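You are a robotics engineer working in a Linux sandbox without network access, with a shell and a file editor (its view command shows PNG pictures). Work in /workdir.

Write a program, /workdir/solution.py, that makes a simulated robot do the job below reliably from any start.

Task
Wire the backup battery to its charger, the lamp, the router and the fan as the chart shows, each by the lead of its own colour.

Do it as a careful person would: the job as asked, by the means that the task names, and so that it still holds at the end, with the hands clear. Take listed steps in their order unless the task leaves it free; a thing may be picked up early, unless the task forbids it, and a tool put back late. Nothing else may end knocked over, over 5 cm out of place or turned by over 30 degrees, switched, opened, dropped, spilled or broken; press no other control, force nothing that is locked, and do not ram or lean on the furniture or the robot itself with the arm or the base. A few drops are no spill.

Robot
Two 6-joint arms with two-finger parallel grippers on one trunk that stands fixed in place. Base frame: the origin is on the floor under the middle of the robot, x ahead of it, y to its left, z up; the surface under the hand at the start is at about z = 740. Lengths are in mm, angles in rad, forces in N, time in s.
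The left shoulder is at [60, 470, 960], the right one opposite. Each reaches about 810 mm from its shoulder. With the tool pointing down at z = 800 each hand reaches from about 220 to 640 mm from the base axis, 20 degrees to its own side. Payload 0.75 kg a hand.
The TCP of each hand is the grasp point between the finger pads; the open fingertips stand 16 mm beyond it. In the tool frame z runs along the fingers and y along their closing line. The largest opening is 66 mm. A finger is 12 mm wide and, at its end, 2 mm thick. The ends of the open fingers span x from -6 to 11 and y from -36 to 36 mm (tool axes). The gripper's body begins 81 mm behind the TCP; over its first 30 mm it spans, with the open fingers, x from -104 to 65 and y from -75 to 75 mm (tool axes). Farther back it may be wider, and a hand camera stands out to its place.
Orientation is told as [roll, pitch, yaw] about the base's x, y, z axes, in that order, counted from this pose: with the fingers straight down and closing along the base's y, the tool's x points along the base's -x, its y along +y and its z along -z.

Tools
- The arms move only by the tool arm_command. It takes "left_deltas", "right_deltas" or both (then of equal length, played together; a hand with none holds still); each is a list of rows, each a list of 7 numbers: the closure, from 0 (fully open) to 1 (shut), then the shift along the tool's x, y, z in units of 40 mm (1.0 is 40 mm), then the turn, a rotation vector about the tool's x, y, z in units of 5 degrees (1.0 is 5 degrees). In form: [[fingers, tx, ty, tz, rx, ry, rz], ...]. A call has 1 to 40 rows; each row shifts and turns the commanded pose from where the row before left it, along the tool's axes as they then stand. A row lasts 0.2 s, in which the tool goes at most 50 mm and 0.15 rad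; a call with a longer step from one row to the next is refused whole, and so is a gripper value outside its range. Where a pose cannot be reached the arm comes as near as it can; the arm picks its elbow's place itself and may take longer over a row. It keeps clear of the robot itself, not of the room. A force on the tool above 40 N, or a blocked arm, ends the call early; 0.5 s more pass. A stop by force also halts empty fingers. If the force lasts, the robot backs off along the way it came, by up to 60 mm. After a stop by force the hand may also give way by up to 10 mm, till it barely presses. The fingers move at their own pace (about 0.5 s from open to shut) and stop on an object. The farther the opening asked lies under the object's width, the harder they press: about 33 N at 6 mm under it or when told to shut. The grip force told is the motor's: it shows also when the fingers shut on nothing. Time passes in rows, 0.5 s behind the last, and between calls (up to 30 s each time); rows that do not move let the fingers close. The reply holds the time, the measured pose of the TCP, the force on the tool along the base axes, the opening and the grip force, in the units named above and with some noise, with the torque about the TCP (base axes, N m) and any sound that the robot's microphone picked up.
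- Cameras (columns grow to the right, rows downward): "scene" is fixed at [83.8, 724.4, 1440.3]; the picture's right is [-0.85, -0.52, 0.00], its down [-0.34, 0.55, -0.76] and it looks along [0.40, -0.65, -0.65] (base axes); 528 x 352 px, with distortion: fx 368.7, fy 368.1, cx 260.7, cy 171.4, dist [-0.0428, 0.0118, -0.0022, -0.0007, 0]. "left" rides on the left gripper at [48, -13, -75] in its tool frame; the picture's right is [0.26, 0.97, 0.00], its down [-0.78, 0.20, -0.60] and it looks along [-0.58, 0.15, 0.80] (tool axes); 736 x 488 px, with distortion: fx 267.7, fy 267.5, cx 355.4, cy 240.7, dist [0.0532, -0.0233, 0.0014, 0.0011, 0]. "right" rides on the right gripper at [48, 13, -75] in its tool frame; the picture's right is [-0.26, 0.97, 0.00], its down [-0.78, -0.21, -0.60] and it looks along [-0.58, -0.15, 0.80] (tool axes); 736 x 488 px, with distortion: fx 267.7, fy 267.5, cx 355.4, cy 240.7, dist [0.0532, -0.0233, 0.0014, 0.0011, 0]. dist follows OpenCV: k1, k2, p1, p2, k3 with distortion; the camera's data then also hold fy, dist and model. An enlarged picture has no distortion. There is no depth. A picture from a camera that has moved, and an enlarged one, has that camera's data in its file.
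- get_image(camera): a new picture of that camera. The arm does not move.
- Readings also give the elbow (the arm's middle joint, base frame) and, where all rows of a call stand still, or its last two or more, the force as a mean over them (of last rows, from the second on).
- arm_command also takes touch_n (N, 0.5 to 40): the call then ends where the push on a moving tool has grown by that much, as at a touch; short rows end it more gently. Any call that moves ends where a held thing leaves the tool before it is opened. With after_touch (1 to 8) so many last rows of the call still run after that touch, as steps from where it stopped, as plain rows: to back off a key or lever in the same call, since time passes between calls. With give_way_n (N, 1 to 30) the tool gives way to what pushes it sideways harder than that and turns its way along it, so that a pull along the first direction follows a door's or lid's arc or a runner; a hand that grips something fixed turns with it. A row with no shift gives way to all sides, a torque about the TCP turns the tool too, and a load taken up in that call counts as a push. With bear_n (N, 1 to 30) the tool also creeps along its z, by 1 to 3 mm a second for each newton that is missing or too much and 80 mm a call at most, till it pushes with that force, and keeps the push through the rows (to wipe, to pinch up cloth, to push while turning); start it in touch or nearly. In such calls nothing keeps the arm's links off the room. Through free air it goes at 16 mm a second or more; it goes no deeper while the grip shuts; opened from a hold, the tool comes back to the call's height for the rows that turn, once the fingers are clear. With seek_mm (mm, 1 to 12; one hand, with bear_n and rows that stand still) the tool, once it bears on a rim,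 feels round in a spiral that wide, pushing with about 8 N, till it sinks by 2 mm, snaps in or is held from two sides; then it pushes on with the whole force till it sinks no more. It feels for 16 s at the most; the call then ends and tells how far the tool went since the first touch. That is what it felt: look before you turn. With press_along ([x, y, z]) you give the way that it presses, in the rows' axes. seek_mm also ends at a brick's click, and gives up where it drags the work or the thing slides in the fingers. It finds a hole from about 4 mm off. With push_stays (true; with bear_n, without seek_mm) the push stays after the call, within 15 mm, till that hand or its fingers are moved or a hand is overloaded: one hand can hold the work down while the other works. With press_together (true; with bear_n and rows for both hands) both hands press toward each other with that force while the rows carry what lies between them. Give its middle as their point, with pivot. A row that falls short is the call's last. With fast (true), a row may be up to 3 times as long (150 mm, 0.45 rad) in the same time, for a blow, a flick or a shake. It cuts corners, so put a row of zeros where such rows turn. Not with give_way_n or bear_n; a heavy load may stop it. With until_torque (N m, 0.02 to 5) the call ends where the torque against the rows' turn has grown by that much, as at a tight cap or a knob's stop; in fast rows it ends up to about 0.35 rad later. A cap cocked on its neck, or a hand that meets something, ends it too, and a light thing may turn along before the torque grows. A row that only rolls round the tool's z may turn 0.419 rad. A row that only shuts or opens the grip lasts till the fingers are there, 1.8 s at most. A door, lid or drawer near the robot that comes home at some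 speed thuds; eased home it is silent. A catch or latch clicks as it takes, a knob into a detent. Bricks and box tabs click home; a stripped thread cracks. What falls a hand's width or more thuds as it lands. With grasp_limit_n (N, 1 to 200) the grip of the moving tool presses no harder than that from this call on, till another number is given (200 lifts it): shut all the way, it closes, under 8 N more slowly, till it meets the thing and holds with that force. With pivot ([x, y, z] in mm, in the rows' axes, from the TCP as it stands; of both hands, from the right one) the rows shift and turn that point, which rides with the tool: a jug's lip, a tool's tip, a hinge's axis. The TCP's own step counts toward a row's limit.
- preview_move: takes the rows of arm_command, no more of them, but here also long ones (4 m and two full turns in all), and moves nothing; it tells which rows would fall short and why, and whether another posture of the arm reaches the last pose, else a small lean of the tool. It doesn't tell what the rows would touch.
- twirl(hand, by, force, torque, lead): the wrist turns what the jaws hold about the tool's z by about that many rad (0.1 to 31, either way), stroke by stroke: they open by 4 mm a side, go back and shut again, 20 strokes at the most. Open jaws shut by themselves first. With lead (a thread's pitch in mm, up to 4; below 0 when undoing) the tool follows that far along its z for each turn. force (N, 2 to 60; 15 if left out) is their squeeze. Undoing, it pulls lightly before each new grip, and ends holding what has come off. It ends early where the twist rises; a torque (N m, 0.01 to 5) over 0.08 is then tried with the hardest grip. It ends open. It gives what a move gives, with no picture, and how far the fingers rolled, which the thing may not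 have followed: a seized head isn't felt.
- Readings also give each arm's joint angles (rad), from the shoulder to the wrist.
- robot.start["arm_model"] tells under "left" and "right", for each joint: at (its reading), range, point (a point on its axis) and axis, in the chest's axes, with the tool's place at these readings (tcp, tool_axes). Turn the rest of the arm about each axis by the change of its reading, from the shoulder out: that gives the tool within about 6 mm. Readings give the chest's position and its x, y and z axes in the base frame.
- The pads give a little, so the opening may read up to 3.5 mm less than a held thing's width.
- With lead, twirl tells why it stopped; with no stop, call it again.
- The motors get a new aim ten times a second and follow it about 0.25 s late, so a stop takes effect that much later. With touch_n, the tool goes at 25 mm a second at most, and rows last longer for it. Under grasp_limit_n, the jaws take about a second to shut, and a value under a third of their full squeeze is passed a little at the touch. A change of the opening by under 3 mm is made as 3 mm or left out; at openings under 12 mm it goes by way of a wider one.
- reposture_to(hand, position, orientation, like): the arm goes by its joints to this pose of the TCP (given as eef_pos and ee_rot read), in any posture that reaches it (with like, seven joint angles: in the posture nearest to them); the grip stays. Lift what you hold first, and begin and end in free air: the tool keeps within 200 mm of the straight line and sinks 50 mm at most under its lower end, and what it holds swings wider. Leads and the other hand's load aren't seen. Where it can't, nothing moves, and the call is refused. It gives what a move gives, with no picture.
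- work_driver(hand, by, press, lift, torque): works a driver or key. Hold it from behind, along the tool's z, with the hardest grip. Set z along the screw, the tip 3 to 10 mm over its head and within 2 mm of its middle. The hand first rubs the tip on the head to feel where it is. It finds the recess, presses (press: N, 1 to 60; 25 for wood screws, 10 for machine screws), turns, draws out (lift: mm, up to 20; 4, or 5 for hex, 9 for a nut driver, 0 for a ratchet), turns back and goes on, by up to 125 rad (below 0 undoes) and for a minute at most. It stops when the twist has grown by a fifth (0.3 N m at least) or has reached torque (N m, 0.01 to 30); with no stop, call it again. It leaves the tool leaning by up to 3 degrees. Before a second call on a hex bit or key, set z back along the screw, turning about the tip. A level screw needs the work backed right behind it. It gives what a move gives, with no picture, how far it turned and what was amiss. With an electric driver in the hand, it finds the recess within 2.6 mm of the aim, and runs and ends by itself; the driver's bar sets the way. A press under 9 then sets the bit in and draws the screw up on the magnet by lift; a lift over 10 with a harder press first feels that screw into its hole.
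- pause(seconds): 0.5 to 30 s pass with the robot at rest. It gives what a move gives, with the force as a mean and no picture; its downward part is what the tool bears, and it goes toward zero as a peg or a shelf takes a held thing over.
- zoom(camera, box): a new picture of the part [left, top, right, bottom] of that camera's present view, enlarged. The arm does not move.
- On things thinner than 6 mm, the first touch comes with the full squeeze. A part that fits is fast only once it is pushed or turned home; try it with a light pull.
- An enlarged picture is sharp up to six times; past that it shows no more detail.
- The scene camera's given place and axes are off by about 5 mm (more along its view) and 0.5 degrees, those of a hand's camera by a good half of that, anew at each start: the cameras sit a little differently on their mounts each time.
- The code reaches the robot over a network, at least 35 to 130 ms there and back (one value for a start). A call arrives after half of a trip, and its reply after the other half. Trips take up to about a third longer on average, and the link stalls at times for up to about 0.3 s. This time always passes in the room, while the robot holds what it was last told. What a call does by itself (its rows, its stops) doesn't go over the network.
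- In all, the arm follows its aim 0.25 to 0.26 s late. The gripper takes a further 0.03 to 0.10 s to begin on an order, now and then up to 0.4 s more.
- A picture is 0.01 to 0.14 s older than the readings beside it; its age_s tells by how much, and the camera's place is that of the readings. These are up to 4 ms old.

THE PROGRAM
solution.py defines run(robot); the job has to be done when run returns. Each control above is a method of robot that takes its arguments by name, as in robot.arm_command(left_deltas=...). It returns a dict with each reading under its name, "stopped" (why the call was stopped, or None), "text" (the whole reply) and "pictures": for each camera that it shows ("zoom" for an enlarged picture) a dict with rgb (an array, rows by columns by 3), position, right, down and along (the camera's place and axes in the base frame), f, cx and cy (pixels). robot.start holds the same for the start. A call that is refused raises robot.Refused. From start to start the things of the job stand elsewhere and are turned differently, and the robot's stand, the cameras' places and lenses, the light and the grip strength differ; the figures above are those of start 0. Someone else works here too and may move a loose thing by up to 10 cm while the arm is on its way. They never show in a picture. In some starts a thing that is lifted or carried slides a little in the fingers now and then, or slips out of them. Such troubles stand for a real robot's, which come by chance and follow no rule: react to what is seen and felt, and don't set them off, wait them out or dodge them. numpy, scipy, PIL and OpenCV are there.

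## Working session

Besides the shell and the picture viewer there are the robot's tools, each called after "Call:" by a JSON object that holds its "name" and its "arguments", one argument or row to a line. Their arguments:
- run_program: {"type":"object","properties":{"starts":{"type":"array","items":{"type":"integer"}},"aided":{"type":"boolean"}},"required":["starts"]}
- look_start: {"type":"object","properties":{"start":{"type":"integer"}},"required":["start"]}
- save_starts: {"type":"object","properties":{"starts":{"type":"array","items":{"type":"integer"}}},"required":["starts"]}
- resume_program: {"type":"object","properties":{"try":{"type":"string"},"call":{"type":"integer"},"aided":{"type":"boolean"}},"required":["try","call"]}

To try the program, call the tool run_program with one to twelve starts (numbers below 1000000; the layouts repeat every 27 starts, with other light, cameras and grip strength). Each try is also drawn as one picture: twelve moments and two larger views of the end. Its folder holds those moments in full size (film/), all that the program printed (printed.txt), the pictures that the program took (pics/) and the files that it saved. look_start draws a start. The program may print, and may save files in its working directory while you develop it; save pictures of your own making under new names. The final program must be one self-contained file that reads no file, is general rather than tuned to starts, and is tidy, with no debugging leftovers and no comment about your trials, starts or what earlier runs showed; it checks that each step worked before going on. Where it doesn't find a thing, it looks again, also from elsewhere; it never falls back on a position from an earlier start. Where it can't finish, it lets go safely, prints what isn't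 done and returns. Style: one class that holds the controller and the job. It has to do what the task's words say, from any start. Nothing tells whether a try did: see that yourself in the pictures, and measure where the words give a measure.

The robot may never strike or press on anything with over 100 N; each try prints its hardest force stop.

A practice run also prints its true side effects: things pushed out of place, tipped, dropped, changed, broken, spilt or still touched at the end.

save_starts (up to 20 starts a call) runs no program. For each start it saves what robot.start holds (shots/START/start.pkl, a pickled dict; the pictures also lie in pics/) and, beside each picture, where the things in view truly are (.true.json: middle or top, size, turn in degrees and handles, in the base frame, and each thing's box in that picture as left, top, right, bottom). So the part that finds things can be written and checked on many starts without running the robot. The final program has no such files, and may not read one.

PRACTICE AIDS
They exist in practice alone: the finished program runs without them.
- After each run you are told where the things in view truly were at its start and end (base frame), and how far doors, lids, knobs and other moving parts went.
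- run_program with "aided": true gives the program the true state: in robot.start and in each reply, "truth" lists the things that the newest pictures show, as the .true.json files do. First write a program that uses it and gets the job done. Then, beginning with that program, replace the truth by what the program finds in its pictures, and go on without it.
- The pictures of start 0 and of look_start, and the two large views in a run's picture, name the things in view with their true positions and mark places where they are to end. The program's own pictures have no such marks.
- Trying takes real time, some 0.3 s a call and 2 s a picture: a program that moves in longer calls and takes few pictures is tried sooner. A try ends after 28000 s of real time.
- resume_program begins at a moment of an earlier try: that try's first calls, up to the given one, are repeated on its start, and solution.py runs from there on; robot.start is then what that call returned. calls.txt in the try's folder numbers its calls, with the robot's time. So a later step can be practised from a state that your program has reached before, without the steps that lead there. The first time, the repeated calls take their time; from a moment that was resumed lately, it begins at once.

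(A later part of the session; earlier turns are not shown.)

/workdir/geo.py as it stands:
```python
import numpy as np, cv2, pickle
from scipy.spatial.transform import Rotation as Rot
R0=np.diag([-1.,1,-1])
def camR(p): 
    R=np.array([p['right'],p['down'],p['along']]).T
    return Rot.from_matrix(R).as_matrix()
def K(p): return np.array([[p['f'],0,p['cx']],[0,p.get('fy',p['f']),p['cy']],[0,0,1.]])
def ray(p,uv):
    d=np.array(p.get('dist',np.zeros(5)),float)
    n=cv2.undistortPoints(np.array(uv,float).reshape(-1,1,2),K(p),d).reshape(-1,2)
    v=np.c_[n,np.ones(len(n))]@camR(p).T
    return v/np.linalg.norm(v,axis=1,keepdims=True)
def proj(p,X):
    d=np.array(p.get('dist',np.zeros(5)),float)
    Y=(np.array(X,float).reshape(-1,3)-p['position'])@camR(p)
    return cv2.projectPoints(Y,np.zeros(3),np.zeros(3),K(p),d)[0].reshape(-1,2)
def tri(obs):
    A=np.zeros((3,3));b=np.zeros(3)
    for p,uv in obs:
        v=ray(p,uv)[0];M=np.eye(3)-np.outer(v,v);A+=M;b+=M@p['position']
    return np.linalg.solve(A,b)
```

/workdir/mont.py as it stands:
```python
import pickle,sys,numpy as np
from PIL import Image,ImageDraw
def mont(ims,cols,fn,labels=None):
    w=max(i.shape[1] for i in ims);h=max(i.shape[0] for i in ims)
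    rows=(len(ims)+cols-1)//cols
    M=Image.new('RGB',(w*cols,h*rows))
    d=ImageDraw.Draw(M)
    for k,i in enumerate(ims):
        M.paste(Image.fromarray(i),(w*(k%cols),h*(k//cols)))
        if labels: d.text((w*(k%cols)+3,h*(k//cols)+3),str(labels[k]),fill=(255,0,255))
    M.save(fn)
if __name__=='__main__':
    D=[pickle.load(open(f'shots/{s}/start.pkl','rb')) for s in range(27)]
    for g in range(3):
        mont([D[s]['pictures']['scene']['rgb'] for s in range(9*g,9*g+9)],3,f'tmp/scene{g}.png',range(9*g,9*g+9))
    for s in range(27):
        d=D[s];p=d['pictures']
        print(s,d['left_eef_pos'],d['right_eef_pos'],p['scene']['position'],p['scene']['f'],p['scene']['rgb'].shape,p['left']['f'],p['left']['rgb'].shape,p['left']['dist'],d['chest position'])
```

View /workdir/tmp/a.png

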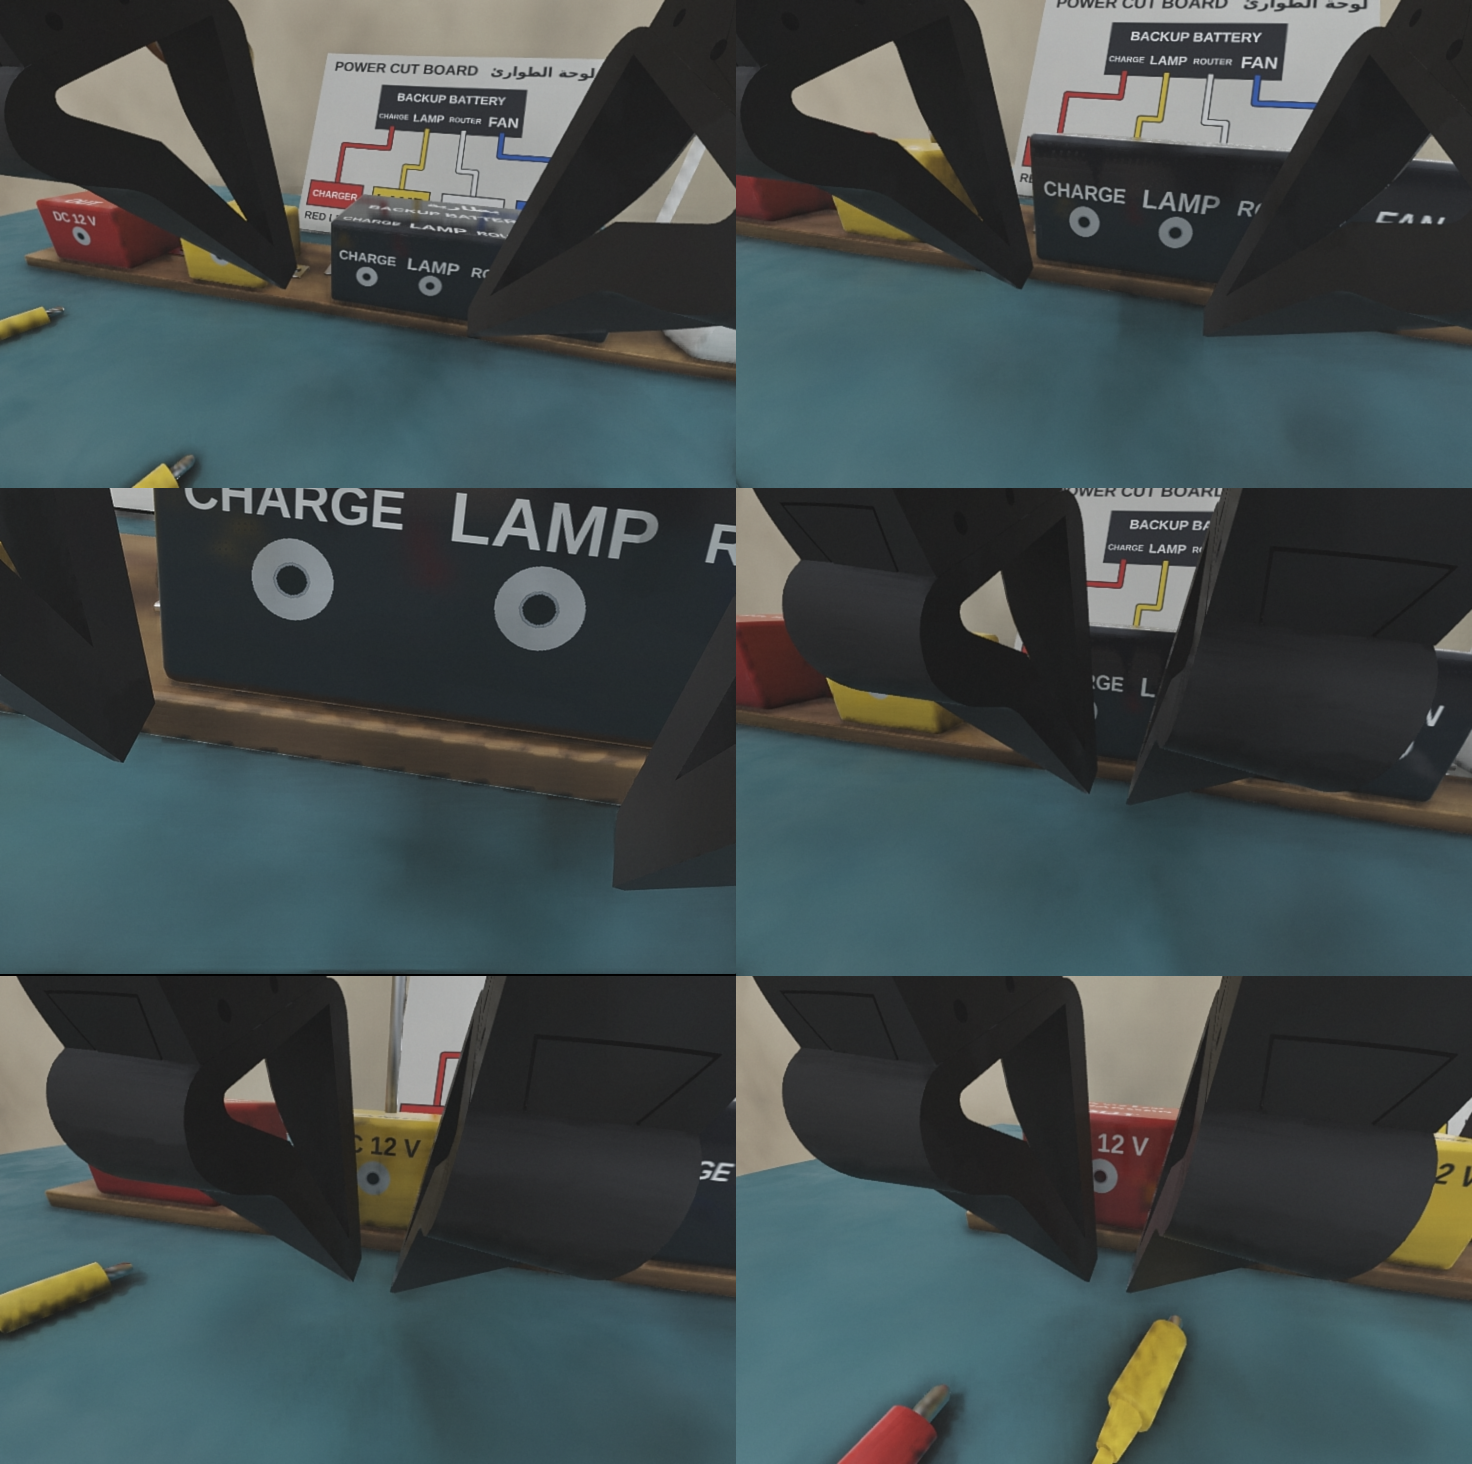

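View /workdir/tmp/b.png

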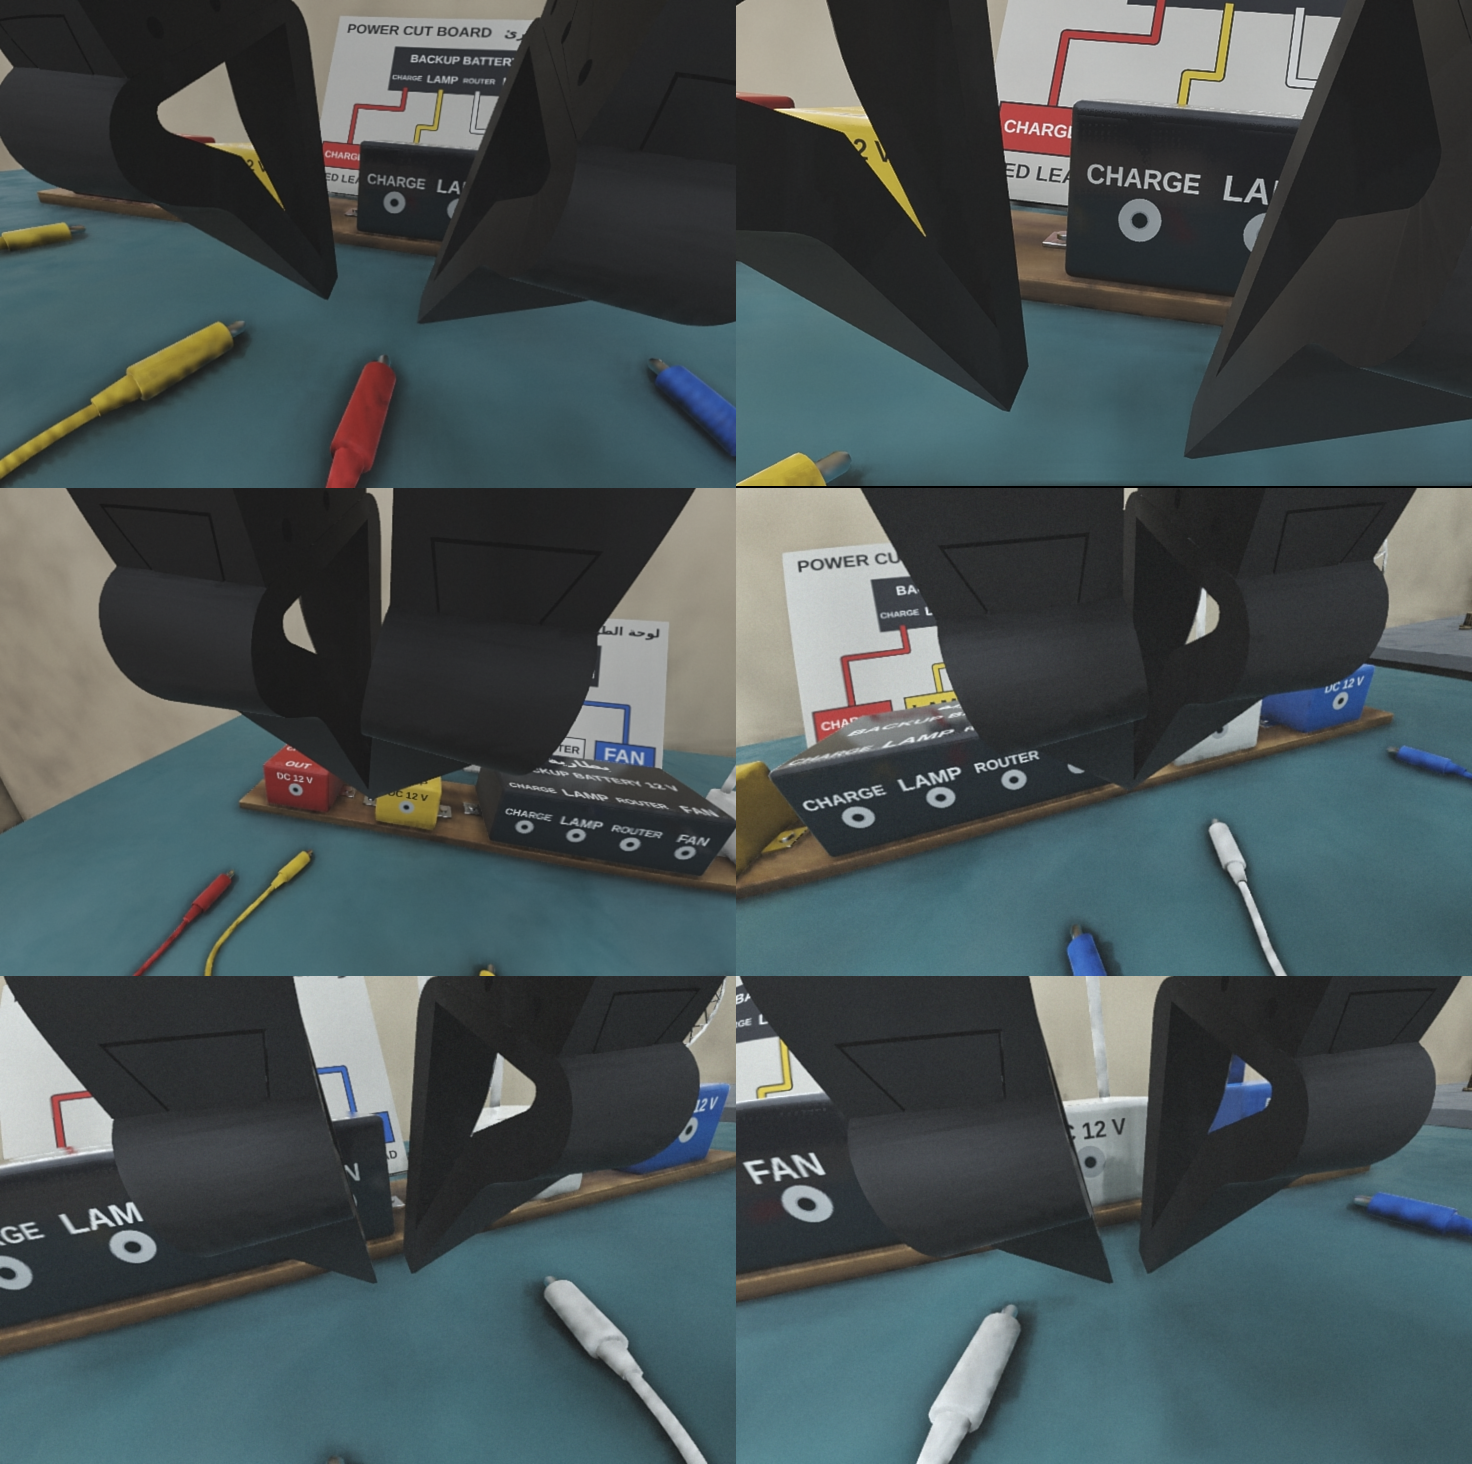

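```bash
cd /workdir; cat > kin.py <<'E'
import numpy as np
from scipy.spatial.transform import Rotation as Rot
R0=np.diag([-1.,1,-1])
def rot(rpy): return Rot.from_euler('xyz',rpy).as_matrix()@R0
def rv(v): return Rot.from_rotvec(v).as_matrix()
def lg(R): return Rot.from_matrix(R).as_rotvec()
J6=[0,1,3,4,5,6]
class Arm:
    def __init__(s,start,h):
        m=start['arm_model'][h];c=np.array(start['chest position'])
        s.at=np.array(m['at'])[J6];s.pt=np.array(m['point'])[J6]+c;s.ax=np.array(m['axis'])[J6];s.ax/=np.linalg.norm(s.ax,axis=1,keepdims=True)
        s.tcp=np.array(m['tcp'])+c;s.R=Rot.from_matrix(np.array(m['tool_axes']).T).as_matrix();s.rng=np.array(m['range'])[J6]
    def fk(s,q):
        R=np.eye(3);t=np.zeros(3);P=[];A=[]
        for i in range(6):
            P.append(R@s.pt[i]+t);A.append(R@s.ax[i])
            Q=rv(s.ax[i]*(q[i]-s.at[i]));t=t+R@(s.pt[i]-Q@s.pt[i]);R=R@Q
        p=R@s.tcp+t;A=np.array(A)
        return p,R@s.R,np.vstack([np.cross(A,p-np.array(P)).T,A.T])
    def ik(s,p,R,q):
        q=np.array(q,float)
        for _ in range(50):
            a,B,J=s.fk(q);e=np.r_[p-a,200*lg(R@B.T)];J=J*np.array([1,1,1,200,200,200])[:,None]
            if np.linalg.norm(e)<1e-3:break
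            d=np.linalg.solve(J.T@J+1*np.eye(6),J.T@e);q+=d*min(1,0.3/np.abs(d).max())
        return q
E
cat > an1.py <<'E'
from kin import *
import pickle
np.set_printoptions(precision=3,suppress=True,linewidth=200)
S=pickle.load(open('shots/0/start.pkl','rb'))
L=pickle.load(open('runs/004_start0/log.pkl','rb'))
T=[('left',[430,130,850]),('left',[480,130,790]),('left',[480,130,790]),('left',[480,280,790]),('left',[480,420,790]),('left',[400,147,790]),('left',[350,300,950]),('right',[430,0,850]),('right',[480,0,790]),('right',[480,-120,790]),('right',[480,-250,790])]
for (h,p),r in zip(T,[r for t,r in L if t=='go']):
    A=Arm(S,h);q=np.array(r[h+'_joint angles'])[J6]
    a,B,J=A.fk(q)
    qm=A.ik(np.array(r[h+'_eef_pos']),rot(r[h+'_ee_rot']),q)
    qc=A.ik(np.array(p,float),rot([0,-.5,0]),q)
    tau=J.T@np.r_[np.array(r[h+'_mean force'])/1000,r[h+'_wrist_torque']]
    print(h,q,'fkerr',a-r[h+'_eef_pos'],'dq',(qc-qm)*1000,'tau',tau)
print(A.pt,A.ax)
E
python3 an1.py
```

```text
left [ 0.89   0.473  1.71  -0.599  0.728  1.297] fkerr [-0.02  -0.058 -0.305] dq [  2.455   8.717  -4.983  -3.922 -10.507   8.251] tau [-1.2    0.488  3.501  0.388  2.245  0.059]
left [ 0.81   0.679  1.573 -0.628  0.634  1.276] fkerr [-0.056  0.408 -0.189] dq [-1.83   8.738 -9.903  1.043 -6.22  -2.853] tau [-0.934  0.271  3.435  0.432  2.239  0.076]
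left [ 0.81   0.682  1.567 -0.63   0.634  1.276] fkerr [0.201 0.06  0.11 ] dq [-0.697  6.517 -5.842 -0.531 -4.026  0.05 ] tau [-0.951  0.366  3.353  0.396  1.77   0.034]
left [ 0.536  0.499  1.99  -0.822  0.346  1.278] fkerr [-0.041  0.511 -0.052] dq [ -6.218 -27.771   8.843  -3.522  -9.158  -6.675] tau [ 0.722  1.18  -2.572 -0.109 -1.18   0.073]
left [ 0.159  0.4    2.183 -0.717  0.115  0.855] fkerr [0.223 0.13  0.175] dq [ -6.032 -25.261  10.371 -41.4    -8.869  32.957] tau [ 0.485  1.467 -2.299 -0.072 -0.779 -0.018]
left [ 0.916  0.525  1.881 -0.801  0.56   1.567] fkerr [ 0.126  0.216 -0.42 ] dq [ 6.457  9.611 -8.268  7.848  3.134  1.288] tau [-0.872  0.13   3.247  0.34   1.476 -0.054]
left [ 0.721 -0.202  2.271 -0.483  0.749  1.021] fkerr [-0.048 -0.081 -0.057] dq [ -1.81  -15.668   4.009   5.969   6.327  -5.247] tau [ 0.829  0.113 -2.974 -0.241 -2.022 -0.017]
right [ 1.04   0.808  1.082 -0.499  1.044  1.253] fkerr [ 0.373 -0.14  -0.143] dq [ 1.899 12.896 -7.77  -2.36  -5.31   2.347] tau [-1.67   0.849  3.692  0.314  3.021  0.067]
right [ 0.972  1.019  0.881 -0.492  0.998  1.196] fkerr [-0.49   0.539 -0.305] dq [ -4.551  10.213  -5.326   4.313  -2.968 -10.521] tau [-1.173  1.019  3.697  0.243  3.232  0.021]
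right [ 0.829  0.737  1.517 -0.611  0.654  1.269] fkerr [-0.165  0.633 -0.003] dq [ -4.807 -30.07    7.625  -8.791  -5.425   4.805] tau [ 1.072  1.025 -2.79  -0.155 -1.867  0.02 ]
right [ 0.604  0.532  1.922 -0.771  0.391  1.283] fkerr [-0.1    0.276  0.357] dq [ -7.618 -28.035   9.225 -16.334  -1.962   1.64 ] tau [ 0.789  1.317 -2.314 -0.075 -1.219  0.076]
[[  60.  -469.9  911.8]
 [  60.  -469.9  959.9]
 [ 170.8 -317.2 1200.6]
 [ 288.3 -155.4 1195.8]
 [ 347.   -74.5 1193.4]
 [ 346.4  -75.5 1088.6]] [[ 0.     0.     1.   ]
 [-0.809  0.587  0.   ]
 [-0.809  0.587  0.   ]
 [ 0.587  0.809 -0.024]
 [-0.809  0.587 -0.001]
 [-0.006 -0.01  -1.   ]]
```

View /workdir/runs/004_start0/film.png

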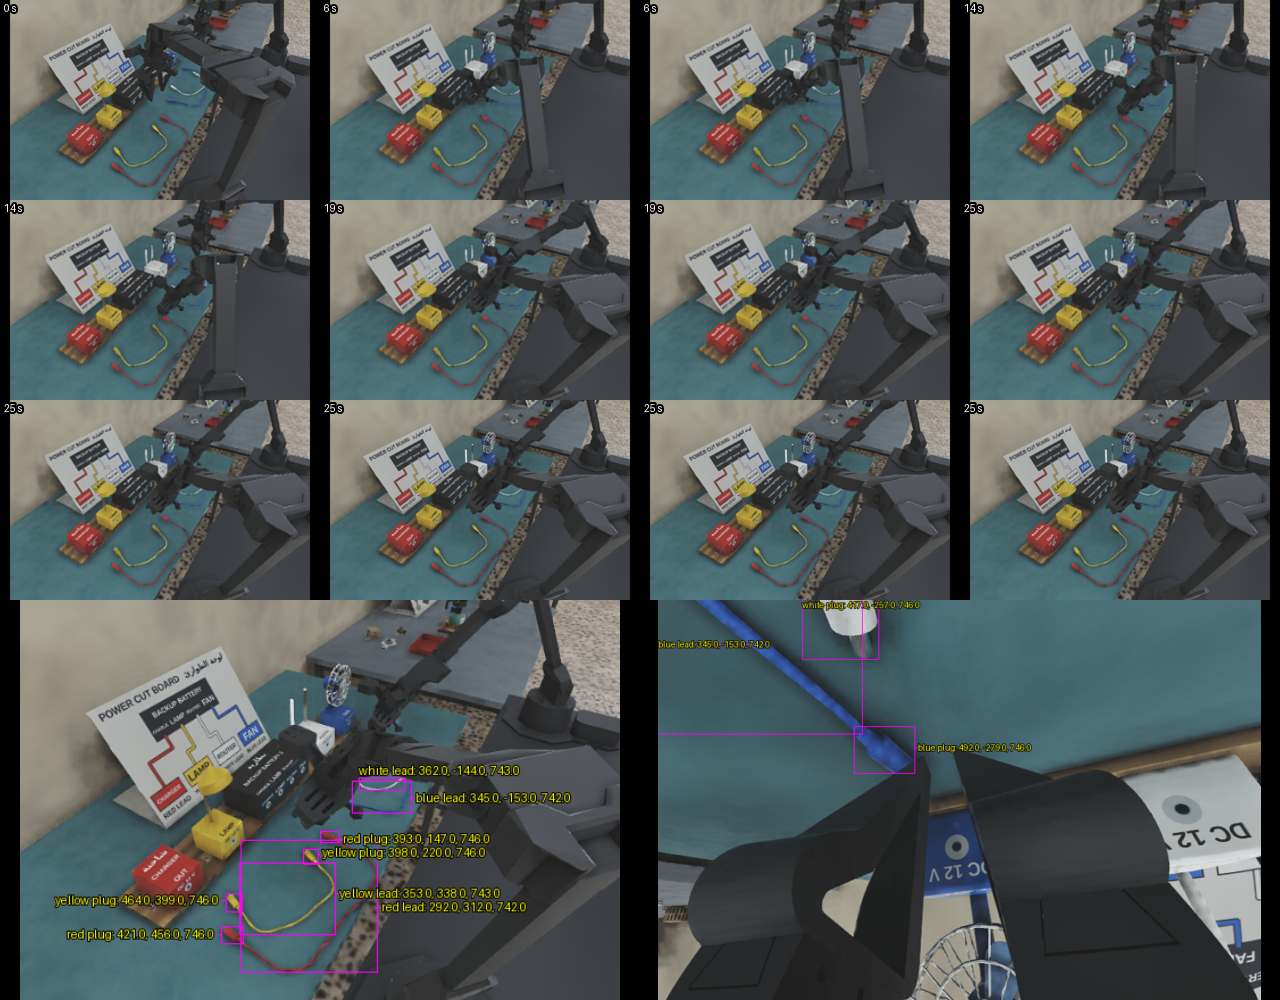

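```bash
cd /workdir; cat > an2.py <<'E'
from kin import *
from geo import *
import json
from scipy.optimize import least_squares
np.set_printoptions(precision=1,suppress=True,linewidth=200)
def plugpts(t):
    a=np.radians(t['yaw']+90);u=np.array([np.cos(a),np.sin(a),0]);v=np.array([-u[1],u[0],0]);w=np.array([0,0,1.])
    P=[]
    for s,r in [(25,2.75),(15,6.5),(-15,6.5),(-25,4)]:
        for b in np.arange(12)*np.pi/6: P.append(np.array(t['centre'])+[0,0,.5]+s*u+r*(np.cos(b)*v+np.sin(b)*w))
    return np.array(P)
def fit(p,things):
    H,W=p['rgb'].shape[:2]
    T=[t for t in things if 'plug' in t['name'] and 'box' in t and t['box'][0]>-5 and t['box'][1]>-5 and t['box'][2]<W+5 and t['box'][3]<H+5]
    if len(T)<4: return None
    R=camR(p)
    def res(x):
        Q=rv(x[:3])@R;q=dict(p,position=p['position']+x[3:],right=Q[:,0],down=Q[:,1],along=Q[:,2]);o=[]
        for t in T:
            u=proj(q,plugpts(t));b=np.array(t['box'],float);o+=list((u.min(0)+u.max(0))/2-(b[:2]+b[2:]-1)/2)
        return np.r_[o,x[3:]/30]
    r=least_squares(res,np.zeros(6));return r.x,np.sqrt(np.mean(r.fun**2)),len(T)
if __name__=='__main__':
  for s in range(27):
    d=pickle.load(open(f'shots/{s}/start.pkl','rb'))
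    for c in['left','right']:
        r=fit(d['pictures'][c],json.load(open(f'shots/{s}/pics/000_{c}.true.json'))['things'])
        if r:
            x=r[0];p=d['pictures'][c];tcp=np.array(d[c+'_eef_pos'])
            print(s,c,np.degrees(x[:3]),x[3:],'tcp err',x[3:]+(rv(x[:3])-np.eye(3))@(tcp-p['position']),round(r[1],2),r[2])
E
python3 an2.py
```

```text
0 left [ 3.9 -0.7 -0.9] [ 5.3 -1.7 -4. ] tcp err [ 6.5  2.7 -2.4] 0.27 5
0 right [-1.  -0.  -0.6] [ 0.9  1.3 -1.1] tcp err [ 0.8 -0.6 -0.8] 0.34 5
1 left [-0.1  1.3 -2.2] [13.4  6.1  5.6] tcp err [12.1  4.1  4.5] 0.57 6
1 right [ 4.7  6.1 -2.5] [16.9  1.1  9.2] tcp err [8.1 5.6 3.6] 0.61 7
2 left [ 0.3 -5.9  0.3] [-22.7   1.4 -11.4] tcp err [-15.3   2.   -5.9] 1.84 6
2 right [-1.8 -1.3  1.9] [2.6 2.2 0. ] tcp err [4.7 1.6 1.6] 0.5 6
3 left [-0.7  1.   3.3] [ 3.6 -0.7  2.5] tcp err [1.5 1.2 1.5] 0.36 4
3 right [-0.1 -1.1  2. ] [-1.9  0.4 -2.1] tcp err [-0.   2.  -1.1] 0.37 4
4 left [-0.  -2.   0.1] [-9.8 -0.9  3.9] tcp err [-7.3 -0.9  5.6] 0.2 6
4 right [ 0.6 -0.5 -0.6] [ 1.6  3.7 -1.1] tcp err [ 2.1  3.9 -0.8] 0.24 6
5 left [-2.7 -1.   0.6] [-19.4   1.1  -4.6] tcp err [-18.2  -1.9  -4.3] 1.43 6
5 right [1.1 1.4 0.8] [-4.7 -3.7  5.5] tcp err [-6.3 -1.6  4.2] 1.19 7
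6 left [-1.2 -0.7  0.3] [-3.6 -2.5  1.2] tcp err [-2.7 -3.8  1.6] 0.39 7
6 right [-1.1 -6.5  0.8] [-24.4   2.7 -13.4] tcp err [-16.    2.   -7.2] 0.69 5
7 left [-3.8  1.9  0.6] [1.5 2.  4.7] tcp err [-1.2 -2.6  2.4] 0.26 6
8 left [ 2.3 -0.6 -1. ] [8.  0.7 0.1] tcp err [9.1 2.9 1.2] 0.25 6
8 right [ 1.5 -3.7  1.7] [-24.7  -5.6 -10.5] tcp err [-19.6  -2.1  -7.5] 0.62 4
9 left [-3.  -0.  -2.5] [14.4 29.7 -6.4] tcp err [14.9 23.6 -6.9] 2.8 4
9 right [-2.3 -2.6  1. ] [-1.9  5.7 -4.5] tcp err [ 1.8  3.6 -1.6] 0.34 7
10 left [ 0.4 -1.  -0.9] [ 1.3  2.7 -3.3] tcp err [ 2.7  2.5 -2.3] 0.67 6
10 right [ 1.5 -1.7  1.5] [ 3.3  5.1 -6. ] tcp err [ 5.9  8.3 -4.8] 0.29 7
11 left [-4.4  4.8  0.2] [17.7  4.5 11.4] tcp err [11.2 -1.2  6.8] 2.59 6
11 right [ 0.1 -1.6  1.2] [-15.1  -5.8  -8.9] tcp err [-12.8  -4.6  -7.6] 1.64 6
12 left [4.  0.5 2.2] [-4.3 -6.2  2.6] tcp err [-5.6  0.9  3.2] 0.27 5
12 right [-2.  -2.1  0.6] [-4.  -1.5 -4.3] tcp err [-1.2 -3.5 -2.1] 1.47 5
13 left [ 2.1 -3.3 -1.2] [ 3.1 -9.6 -9.4] tcp err [ 7.6 -8.  -6. ] 0.14 4
13 right [ 1.4 -5.2  1.3] [-19.1  -8.9 -23.4] tcp err [-12.1  -5.9 -19. ] 2.63 6
14 left [-0.1  4.3  1. ] [17.2 -2.3  6.1] tcp err [11.2 -1.7  2.7] 1.8 6
14 right [-3.2 -4.1  2. ] [-10.2   4.1 -10.4] tcp err [-4.5  1.7 -6. ] 0.69 5
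15 left [ 0.7 -5.4  1.9] [-19.4  -8.7  -7. ] tcp err [-13.1  -6.1  -1.9] 0.92 6
15 right [-0.5  3.8  1.1] [30.9 -8.2 13.2] tcp err [26.1 -8.  10.3] 1.49 7
16 left [0.7 2.3 4. ] [ 2.7 -0.4  4.2] tcp err [-1.5  3.8  2.5] 0.37 6
16 right [ -1.2 -11.5  -1.2] [-71.6 -12.1 -31. ] tcp err [-57.9 -14.7 -19.7] 1.68 5
17 left [ 6.  -2.1 -2.2] [ 4.9 -2.9 -9.5] tcp err [ 8.2  2.9 -6. ] 0.29 6
17 right [ 0.1  0.2 -0.8] [3.6 0.2 5.6] tcp err [ 3.1 -0.4  5.4] 0.44 6
18 left [-0.3  0.1 -2.2] [ 9.  -6.3  0.5] tcp err [ 9.2 -8.6  0.3] 0.24 6
18 right [ 0.9  1.  -1.8] [-1.2 -0.6  7.8] tcp err [-2.9 -1.   6.8] 0.4 5
19 left [-0.1 -0.9 -1. ] [ 4.9  1.8 -1.4] tcp err [ 6.3  0.8 -0.7] 0.66 5
19 right [-0.2 -1.1 -2.7] [ 0.7  4.2 -0. ] tcp err [1.4 1.6 0.9] 0.28 5
20 left [ 2.9  2.1 -1.2] [15.2 -1.2  0.7] tcp err [12.7  1.6 -0.4] 0.3 6
20 right [ 2.3  8.5 -2.3] [39.7  0.3 20.7] tcp err [27.5  1.7 13.9] 2.9 7
21 left [ 2.9 -2.4 -2.9] [-1.7  2.1 -0.5] tcp err [2.1 3.3 2.3] 0.37 6
21 right [-5.1 -2.   4.8] [ 1.1  0.9 -4.1] tcp err [ 4.8 -1.6 -1.1] 0.34 4
22 left [-0.  -0.2  0.5] [ 2.9 -1.5 -0.2] tcp err [ 3.  -1.  -0.1] 0.31 6
22 right [-3.1 -8.4  4. ] [ -9.8  13.1 -10.7] tcp err [ 1.6 12.9 -2.1] 0.31 5
23 left [-3.2 10.6  2.7] [48.2  9.2 25.6] tcp err [33.   6.7 17.2] 1.37 6
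23 right [1.5 0.5 0.4] [-6.6  2.8  4.8] tcp err [-7.1  5.2  4.1] 0.23 7
24 left [-0.9  2.  -1.7] [-5.8 18.3 -0.9] tcp err [-8.1 15.6 -2.7] 1.65 6
24 right [-1.6 -0.2  1.9] [ 2.4  1.5 -3.9] tcp err [ 3.1  1.1 -3.4] 0.2 6
25 left [-0.2 -2.   4.3] [ 5.5 -8.9 -2.1] tcp err [ 7.  -5.4 -0.4] 0.15 4
25 right [ 1.5  1.1 -1.6] [ 0.1 -0.2 -1.9] tcp err [-1.6  0.5 -3.1] 1.23 6
26 left [0.1 0.5 0.4] [ 1.1  1.4 -0.2] tcp err [ 0.4  1.9 -0.6] 0.2 5
26 right [-0.6  0.1 -5.9] [6.7 2.4 1.5] tcp err [ 4.9 -3.2  1.6] 0.16 6
```

```bash
cd /workdir; cat > dev.py <<'E'
import numpy as np, pickle
from kin import *
from geo import *
np.set_printoptions(precision=3,suppress=True,linewidth=200)
class Dev:
    def __init__(s,robot):
        s.robot=robot;s.log=[];s.r=robot.start
        s.A={h:Arm(robot.start,h) for h in('left','right')}
        s.cmd={h:(np.array(robot.start[h+'_eef_pos']),rot(robot.start[h+'_ee_rot'])) for h in s.A}
        s.g={h:0 for h in s.A}
    def pose(s,h): return np.array(s.r[h+'_eef_pos']),rot(s.r[h+'_ee_rot'])
    def q(s,h): return s.A[h].ik(*s.pose(h),np.array(s.r[h+'_joint angles'])[J6])
    def go(s,h,p,R1,g=None,step=30,hold=2,tag='go',n=1,**k):
        if g is not None:s.g[h]=g
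        g=s.g[h]
        p0,Ra=s.cmd[h];p=np.array(p,float)
        if np.shape(R1)==(3,):R1=rot(R1)
        w=lg(Ra.T@R1)
        n=int(max(n,np.ceil(np.linalg.norm(p-p0)/step),np.ceil(np.linalg.norm(w)/0.12)))
        rows=[[g,*((Ra@rv(w*i/n)).T@(p-p0)/n/40),*(np.degrees(w)/n/5)] for i in range(n)]+[[g,0,0,0,0,0,0]]*hold
        r=s.r=s.robot.arm_command(**{h+'_deltas':[[float(x) for x in w] for w in rows]},**k)
        s.cmd[h]=(p,R1);s.log.append((tag,r,h,s.cmd[h]))
        if r['stopped']:print('STOP',r['text'])
        return r
    def img(s,c,box=None,tag='img'):
        r=s.robot.get_image(camera=c) if box is None else s.robot.zoom(camera=c,box=[int(b) for b in box])
        s.log.append((tag,r,c,box));return list(r['pictures'].values())[0]
    def save(s): pickle.dump(s.log,open('log.pkl','wb'))
E
cat > solution.py <<'E'
import sys; sys.path.insert(0,'/workdir')
from dev import *
def run(robot):
    d=Dev(robot);h='left';A=d.A[h]
    d.go(h,[430,150,850],[0,-0.6,0])
    d.go(h,[490,150,795],[0,-0.6,0])
    d.img(h)
    q0=A.ik(*d.cmd[h],d.q(h))
    for j in range(6):
        st=[.005,.01,.005,.007,.007,.007][j]
        for k in [1,2,3,4,3,2,1,0,-1,-2,-3,-4,-3,-2,-1,0]:
            q=q0.copy();q[j]+=k*st*(0.8 if j==1 else 1)
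            p,R,_=A.fk(q);d.go(h,p,R,tag=f'j{j}')
            if j in(0,3,4) or k%2==0: d.img(h,[270,205,454,327],tag=f'i{j}')
    for i in range(6):
        d.go(h,*d.cmd[h],hold=10,tag='creep')
    d.save()
E
```

```text
(no output)
```

Call:
{"name": "run_program", "arguments": {
  "starts": [0]
}}

```text
start 0: the program ran to its end; ended at 144 s after 177 calls; force stops 0; side effects: none; picture: runs/005_start0/film.png
truly, at the start (base frame, mm): red lead middle [292.0, 312.0, 742.0]; red plug middle [421.0, 456.0, 746.0], turned -95.0 degrees; red plug middle [393.0, 147.0, 746.0], turned -95.0 degrees; yellow lead middle [353.0, 338.0, 743.0]; yellow plug middle [464.0, 399.0, 746.0], turned -110.0 degrees; yellow plug middle [398.0, 220.0, 746.0], turned -110.0 degrees; white lead middle [362.0, -144.0, 743.0]; white plug middle [417.0, -257.0, 746.0], turned -105.0 degrees; white plug middle [467.0, -74.0, 746.0], turned -105.0 degrees; blue lead middle [345.0, -153.0, 742.0]; blue plug middle [492.0, -279.0, 746.0], turned -77.0 degrees; blue plug middle [425.0, 23.0, 746.0], turned -78.0 degrees
truly, at the end (base frame, mm): red lead middle [292.0, 312.0, 742.0]; red plug middle [421.0, 456.0, 746.0], turned -95.0 degrees; red plug middle [393.0, 147.0, 746.0], turned -95.0 degrees; yellow lead middle [353.0, 338.0, 743.0]; yellow plug middle [464.0, 399.0, 746.0], turned -110.0 degrees; yellow plug middle [398.0, 220.0, 746.0], turned -110.0 degrees; white lead middle [362.0, -144.0, 743.0]; white plug middle [417.0, -257.0, 746.0], turned -105.0 degrees; white plug middle [467.0, -74.0, 746.0], turned -105.0 degrees; blue lead middle [345.0, -153.0, 742.0]; blue plug middle [425.0, 23.0, 746.0], turned -78.0 degrees; wiring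 chart middle [825.0, 114.0, 873.0], turned -90.0 degrees
```

```bash
cd /workdir; cat > an3.py <<'E'
from dev import *
from mont import mont
S=pickle.load(open('shots/0/start.pkl','rb'))
L=pickle.load(open('runs/005_start0/log.pkl','rb'))
A=Arm(S,'left');h='left'
np.set_printoptions(precision=1,suppress=True,linewidth=200)
q00=None;last=None
for e in L:
    if e[0][0] in 'jcg':
        r=e[1];q=A.ik(np.array(r[h+'_eef_pos']),rot(r[h+'_ee_rot']),np.array(r[h+'_joint angles'])[J6]);qc=A.ik(*e[3],q)
        if e[0][0]=='j':
            if q00 is None:q00=q
            j=int(e[0][1])
            if last!=j:print('\njoint',j,end=': ');last=j
            print('%.0f>%.1f'%((qc-q00)[j]*1000,(q-q00)[j]*1000),end=' ')
        else: print(e[0],(qc-q)*1000,r[h+'_mean force'])
ims=[list(e[1]['pictures'].values())[0]['rgb'][::-1,::-1].copy() for e in L if e[0][0]=='i']
mont(ims[:2],2,'tmp/a.png')
E
python3 an3.py
```

```text
go [ 2.9 10.7 -6.3 -8.6 -8.3 14.5] [-6.3, 8.31, 2.28]
go [-1.3  8.  -8.5  0.3 -8.3  0.1] [-7.98, 7.14, 3.85]

joint 0: 3>0.0 8>5.8 13>10.8 18>13.2 13>10.7 8>8.8 3>2.0 -2>0.7 -7>-4.6 -12>-12.2 -17>-17.4 -22>-21.4 -17>-20.9 -12>-14.8 -7>-9.3 -2>-8.1 
joint 1: 15>6.3 23>13.2 31>21.7 39>29.3 31>29.4 23>29.1 15>29.5 7>29.0 -1>28.8 -9>25.8 -17>18.4 -25>10.3 -17>9.9 -9>10.0 -1>10.4 7>10.5 
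joint 2: -2>-5.7 3>-5.5 8>0.4 13>10.1 8>9.9 3>9.6 -2>1.2 -7>0.1 -12>-5.0 -17>-8.0 -22>-18.9 -27>-20.6 -22>-20.8 -17>-19.6 -12>-20.4 -7>-12.1 
joint 3: 6>-0.6 13>3.9 20>20.0 27>25.2 20>22.0 13>14.9 6>10.6 -1>4.2 -8>-14.6 -15>-14.6 -22>-6.1 -29>-22.7 -22>-22.7 -15>-10.3 -8>-10.7 -1>3.0 
joint 4: -1>-3.1 6>-0.9 13>11.6 20>21.0 13>14.4 6>14.4 -1>-0.9 -8>-0.9 -15>-8.7 -22>-11.0 -29>-19.5 -36>-28.9 -29>-29.5 -22>-17.9 -15>-18.9 -8>-6.5 
joint 5: 9>0.1 16>7.5 23>15.4 30>15.4 23>15.4 16>13.4 9>13.5 2>-1.8 -5>-8.1 -12>-10.5 -19>-15.3 -26>-25.6 -19>-25.6 -12>-11.6 -5>-7.7 2>-9.4 creep [ 1.7 -3.3  2.  -7.6 -0.9 11.5] [-3.06, 3.3, 0.63]
creep [ 1.7 -3.3  2.  -7.6 -0.9 11.5] [-3.24, 3.4, 0.6]
creep [ 1.7 -3.3  2.  -7.6 -0.9 11.5] [-3.07, 3.47, 0.57]
creep [ 1.7 -3.3  2.  -7.6 -0.9 11.5] [-3.1, 3.41, 0.65]
creep [ 1.7 -3.3  2.  -7.6 -0.9 11.5] [-3.12, 3.27, 0.68]
creep [ 1.7 -3.3  2.  -7.6 -0.9 11.5] [-3.09, 3.28, 0.45]
```

View /workdir/tmp/a.png

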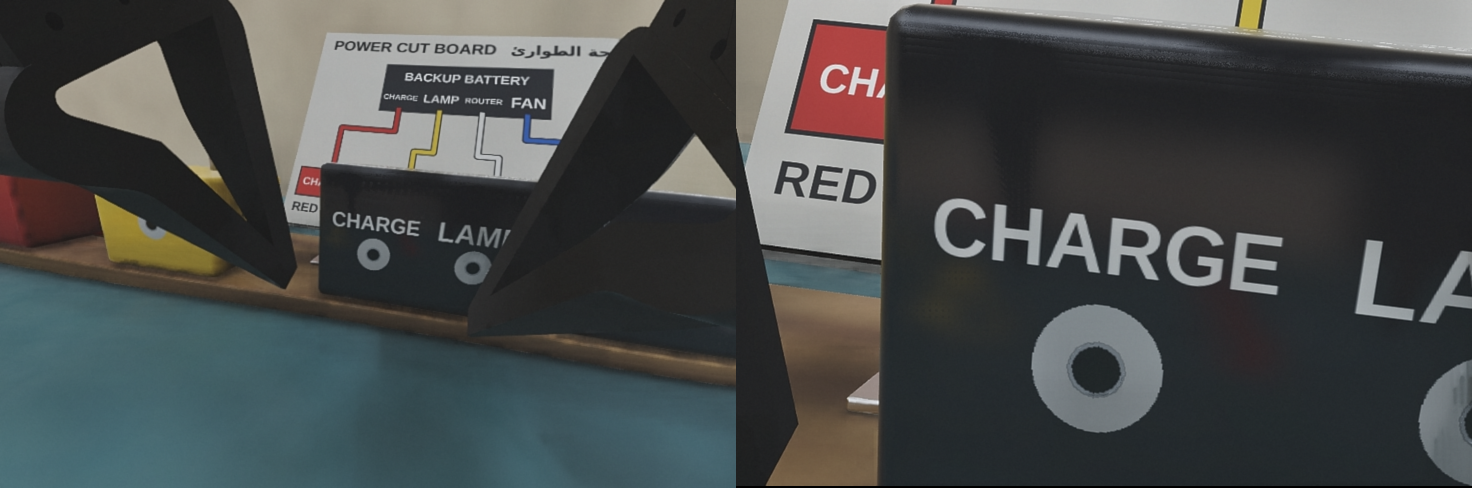

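```bash
cd /workdir; cat > ring0.py <<'E'
from dev import *
from scipy.ndimage import map_coordinates,gaussian_filter1d
from scipy.optimize import least_squares
def ring_edges(rgb,c,r):
    g=rgb.astype(float).mean(2)
    a=np.arange(120)*2*np.pi/120;s=np.arange(0.7*r,1.3*r,0.25)
    P=map_coordinates(g,[c[1]+np.sin(a)[:,None]*s,c[0]+np.cos(a)[:,None]*s],order=1,mode='nearest')
    D=-gaussian_filter1d(P,4,axis=1,order=1);k=D.argmax(1)
    return np.c_[c[0]+np.cos(a)*s[k],c[1]+np.sin(a)*s[k]]
def find(rgb,near):
    g=cv2.GaussianBlur(rgb.mean(2),(0,0),1.5);m=(g>85).astype(np.uint8)
    cs,hi=cv2.findContours(m,cv2.RETR_CCOMP,cv2.CHAIN_APPROX_NONE);best=None
    for c,h in zip(cs,hi[0]):
        if h[2]>=0 and len(c)>200:
            (x,y),(a,b),_=cv2.fitEllipse(c)
            if abs(cv2.contourArea(c)/(np.pi*a*b/4)-1)<.03 and (best is None or np.hypot(x-near[0],y-near[1])<best[0]):best=(np.hypot(x-near[0],y-near[1]),(x,y),(a+b)/4)
    return best
def circle3d(p,pts,C,n,rad=10.):
    V=ray(p,pts);o=p['position']
    def res(x):
        N=np.array([1,x[3],x[4]]);N/=np.linalg.norm(N)
        X=o+V*((x[:3]-o)@N/(V@N))[:,None]
        return np.linalg.norm(X-x[:3],axis=1)-rad
    r=least_squares(res,np.r_[C,n],loss='soft_l1',f_scale=.1);return r.x,r.fun.std()
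E
cat > an4.py <<'E'
from ring0 import *
S=pickle.load(open('shots/0/start.pkl','rb'))
L=pickle.load(open('runs/005_start0/log.pkl','rb'))
A=Arm(S,'left');h='left'
np.set_printoptions(precision=1,suppress=True,linewidth=200,floatmode='fixed')
q00=None;near=(375,120)
for e in L:
    r=e[1]
    if e[0][0]=='j':
        q=A.ik(np.array(r[h+'_eef_pos']),rot(r[h+'_ee_rot']),np.array(r[h+'_joint angles'])[J6]);qc=A.ik(*e[3],q)
        if q00 is None:q00=q
    if e[0] in('i0','i1','i4'):
        p=r['pictures']['zoom'];b=find(p['rgb'],near)
        if b is None: print('none');continue
        pts=ring_edges(p['rgb'],b[1],b[2]);C=p['position']+ray(p,b[1])[0]*10*p['f']/b[2]
        x,sd=circle3d(p,pts,C,[0,0])
        print(e[0],'%.0f'%((qc-q00)[int(e[0][1])]*1000),(q-q00)*1000,x[:3],np.degrees(x[3:]),'%.2f'%sd)
E
python3 an4.py
```

```text
i0 3 [0.0 0.0 0.0 0.0 0.0 0.0] [552.4 168.6 771.8] [ 2.5 -3.2] 0.04
i0 8 [ 5.8  1.7 -3.4  0.5 -0.1  4.5] [552.3 168.9 771.7] [ 2.5 -3.3] 0.04
i0 13 [10.8  0.9 -2.1 -3.8 -1.3  5.9] [552.3 169.3 771.5] [ 2.4 -3.2] 0.04
i0 18 [13.2  1.5 -2.8  5.9 -2.3 -4.5] [552.7 169.1 771.9] [ 28.6 -48.8] 0.04
i0 13 [10.7  0.8 -1.2  5.3 -4.8 -6.6] [552.2 169.1 771.5] [ 2.3 -3.1] 0.04
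i0 8 [ 8.8  1.5 -5.0  6.3  0.8 -6.0] [552.4 169.0 771.6] [ 2.3 -3.2] 0.04
i0 3 [ 2.0  0.9 -2.7  1.3 -4.6 -4.3] [552.3 169.1 771.8] [ 2.5 -3.1] 0.04
i0 -2 [ 0.7  1.1 -2.8 -6.5 -3.8  7.0] [552.0 169.0 772.0] [ 2.6 -3.2] 0.04
i0 -7 [-4.6  1.4 -3.0 -6.5 -4.6  6.1] [552.3 168.2 772.2] [ 23.4 -51.2] 0.04
i0 -12 [-12.2   1.6  -2.7  -1.5  -4.3   3.9] [552.1 168.1 772.2] [ 2.7 -3.2] 0.04
i0 -17 [-17.4   1.4  -2.9   1.2  -6.7   0.5] [552.2 167.7 772.8] [ 19.6 -52.1] 0.04
i0 -22 [-21.4   1.4  -3.6  -5.4  -6.9   2.6] [551.8 167.8 772.6] [ 2.7 -3.2] 0.04
i0 -17 [-20.9   1.7  -4.0  -5.4  -5.3   4.5] [551.8 167.7 772.6] [ 2.7 -3.2] 0.04
i0 -12 [-14.8   2.0  -4.1  -5.4  -6.9   9.6] [551.9 167.9 772.3] [ 2.6 -3.2] 0.04
i0 -7 [-9.3  1.1 -2.9 -6.3 -4.4  6.1] [552.1 168.2 771.9] [ 2.6 -3.2] 0.04
i0 -2 [-8.1  1.1 -4.0  3.2 -6.6 -3.1] [552.0 168.4 772.1] [ 2.7 -3.3] 0.04
i1 23 [-6.1 13.2 -3.4  9.0 -6.5 -5.6] [552.5 168.7 772.7] [ 2.4 -3.3] 0.04
i1 39 [-3.7 29.3 -3.6 -6.8 -6.3  8.7] [552.6 168.9 774.0] [ 20.2 -33.8] 0.04
i1 23 [-4.8 29.1 -3.8  5.2 -6.7 -5.2] [552.6 169.1 773.8] [ 2.3 -3.3] 0.04
i1 7 [-4.8 29.0 -4.5  2.2 -5.3 -1.2] [552.8 169.3 773.8] [ 2.2 -3.4] 0.04
i1 -9 [-4.5 25.8 -5.6  6.8  0.6 -8.3] [552.7 169.2 773.9] [ 20.7 -35.2] 0.04
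i1 -25 [ -4.0  10.3  -8.1  10.4  -0.5 -12.2] [552.5 168.9 772.8] [ 2.4 -3.3] 0.04
i1 -9 [-4.4 10.0 -7.5  5.7 -8.2 -8.3] [552.3 168.8 773.0] [ 24.1 -46.5] 0.04
i1 7 [-3.8 10.5 -6.9 -3.3 -9.0  0.2] [552.4 168.8 772.3] [ 2.5 -3.2] 0.04
i4 -1 [-3.9 10.6 -9.9  1.4 -3.1 -5.0] [552.3 168.3 772.7] [ 24.0 -47.4] 0.04
i4 6 [ -3.7  10.9 -10.8  -1.8  -0.9   3.4] [551.9 168.7 772.3] [ 2.5 -3.3] 0.04
i4 13 [ -4.0  10.6 -10.2   1.1  11.6  -4.1] [552.1 168.5 772.5] [ 2.3 -3.2] 0.04
i4 20 [-5.1 10.0 -8.6  5.5 21.0 -5.1] [552.2 168.2 772.6] [ 20.7 -46.5] 0.04
i4 13 [-4.1  9.9 -8.9  3.4 14.4 -5.9] [552.1 168.7 772.4] [ 2.4 -3.3] 0.04
i4 6 [-4.1  9.9 -8.9  3.4 14.4 -5.9] [552.0 168.7 772.4] [ 2.4 -3.2] 0.04
i4 -1 [ -4.5  10.0 -10.0   2.0  -0.9  -4.6] [552.2 168.8 772.4] [ 2.3 -3.2] 0.04
i4 -8 [-4.2  9.9 -9.4  1.3 -0.9 -1.9] [552.1 168.9 772.4] [ 2.5 -3.2] 0.04
i4 -15 [ -4.0  11.0 -10.3   8.4  -8.7  -9.4] [552.4 168.5 772.7] [ 24.7 -47.2] 0.04
i4 -22 [ -3.9  11.0 -10.4   5.0 -11.0  -9.7] [552.3 169.0 772.5] [ 2.6 -3.2] 0.04
i4 -29 [ -4.0  10.5 -10.1   2.9 -19.5   0.2] [552.2 169.0 772.3] [ 2.5 -3.2] 0.04
i4 -36 [ -4.0  10.9 -11.1   3.8 -28.9  -5.0] [552.5 169.0 772.6] [ 28.0 -48.6] 0.04
i4 -29 [ -3.6  11.0 -10.3  -1.3 -29.5   0.0] [552.2 169.1 772.3] [ 2.5 -3.1] 0.04
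i4 -22 [ -3.8  10.6  -9.3  -0.5 -17.9  -0.6] [552.3 169.1 772.7] [ 26.2 -48.1] 0.04
i4 -15 [ -4.1  10.6  -9.1  -4.3 -18.9   1.7] [552.2 169.0 772.2] [ 2.5 -3.3] 0.04
i4 -8 [-4.0 10.6 -9.9  0.2 -6.5  0.1] [552.1 168.8 772.2] [ 2.5 -3.3] 0.04
```

```bash
cd /workdir; cat > solution.py <<'E'
import sys; sys.path.insert(0,'/workdir')
from dev import *
def run(robot):
    d=Dev(robot);h='left';A=d.A[h]
    def show(t=''):
        p,R=d.pose(h);print(t,d.cmd[h][0],p,np.degrees(lg(R@d.cmd[h][1].T)),d.r.get(h+'_mean force',d.r[h+'_wrist_force']),d.r[h+'_opening'],d.r[h+'_finger_force'])
    R=rot([0,-0.6,-0.07])
    d.go(h,[400,150,850],R,g=0.5)
    for i in range(8):
        d.go(h,d.cmd[h][0]+[0.05,0,0],R,tag='tiny');show('tiny')
    for i in range(8):
        d.go(h,d.cmd[h][0]+[1,0,0],R,n=5,tag='slow');show('slow')
    # side views of the red plug
    for yaw,pit in[(-1.0,-0.3),(0.9,-0.3),(0,0.3)]:
        Q=rot([0,pit,yaw]);P=np.array([388,145,748.])
        d.go(h,P-Q@[0,0,45],Q,g=0)
        p=d.img(h);u=proj(p,P)[0] ; d.img(h,[u[0]-92,u[1]-61,u[0]+92,u[1]+61])
    d.go(h,[360,146,800],R,g=0.5);show()
    d.go(h,[378,145,775],R);show();d.img(h)
    for z in [762,758,754,750,746,742,738]:
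        d.go(h,[380,145,z],R);show()
    d.img(h)
    d.save()
E
```

```text
(no output)
```

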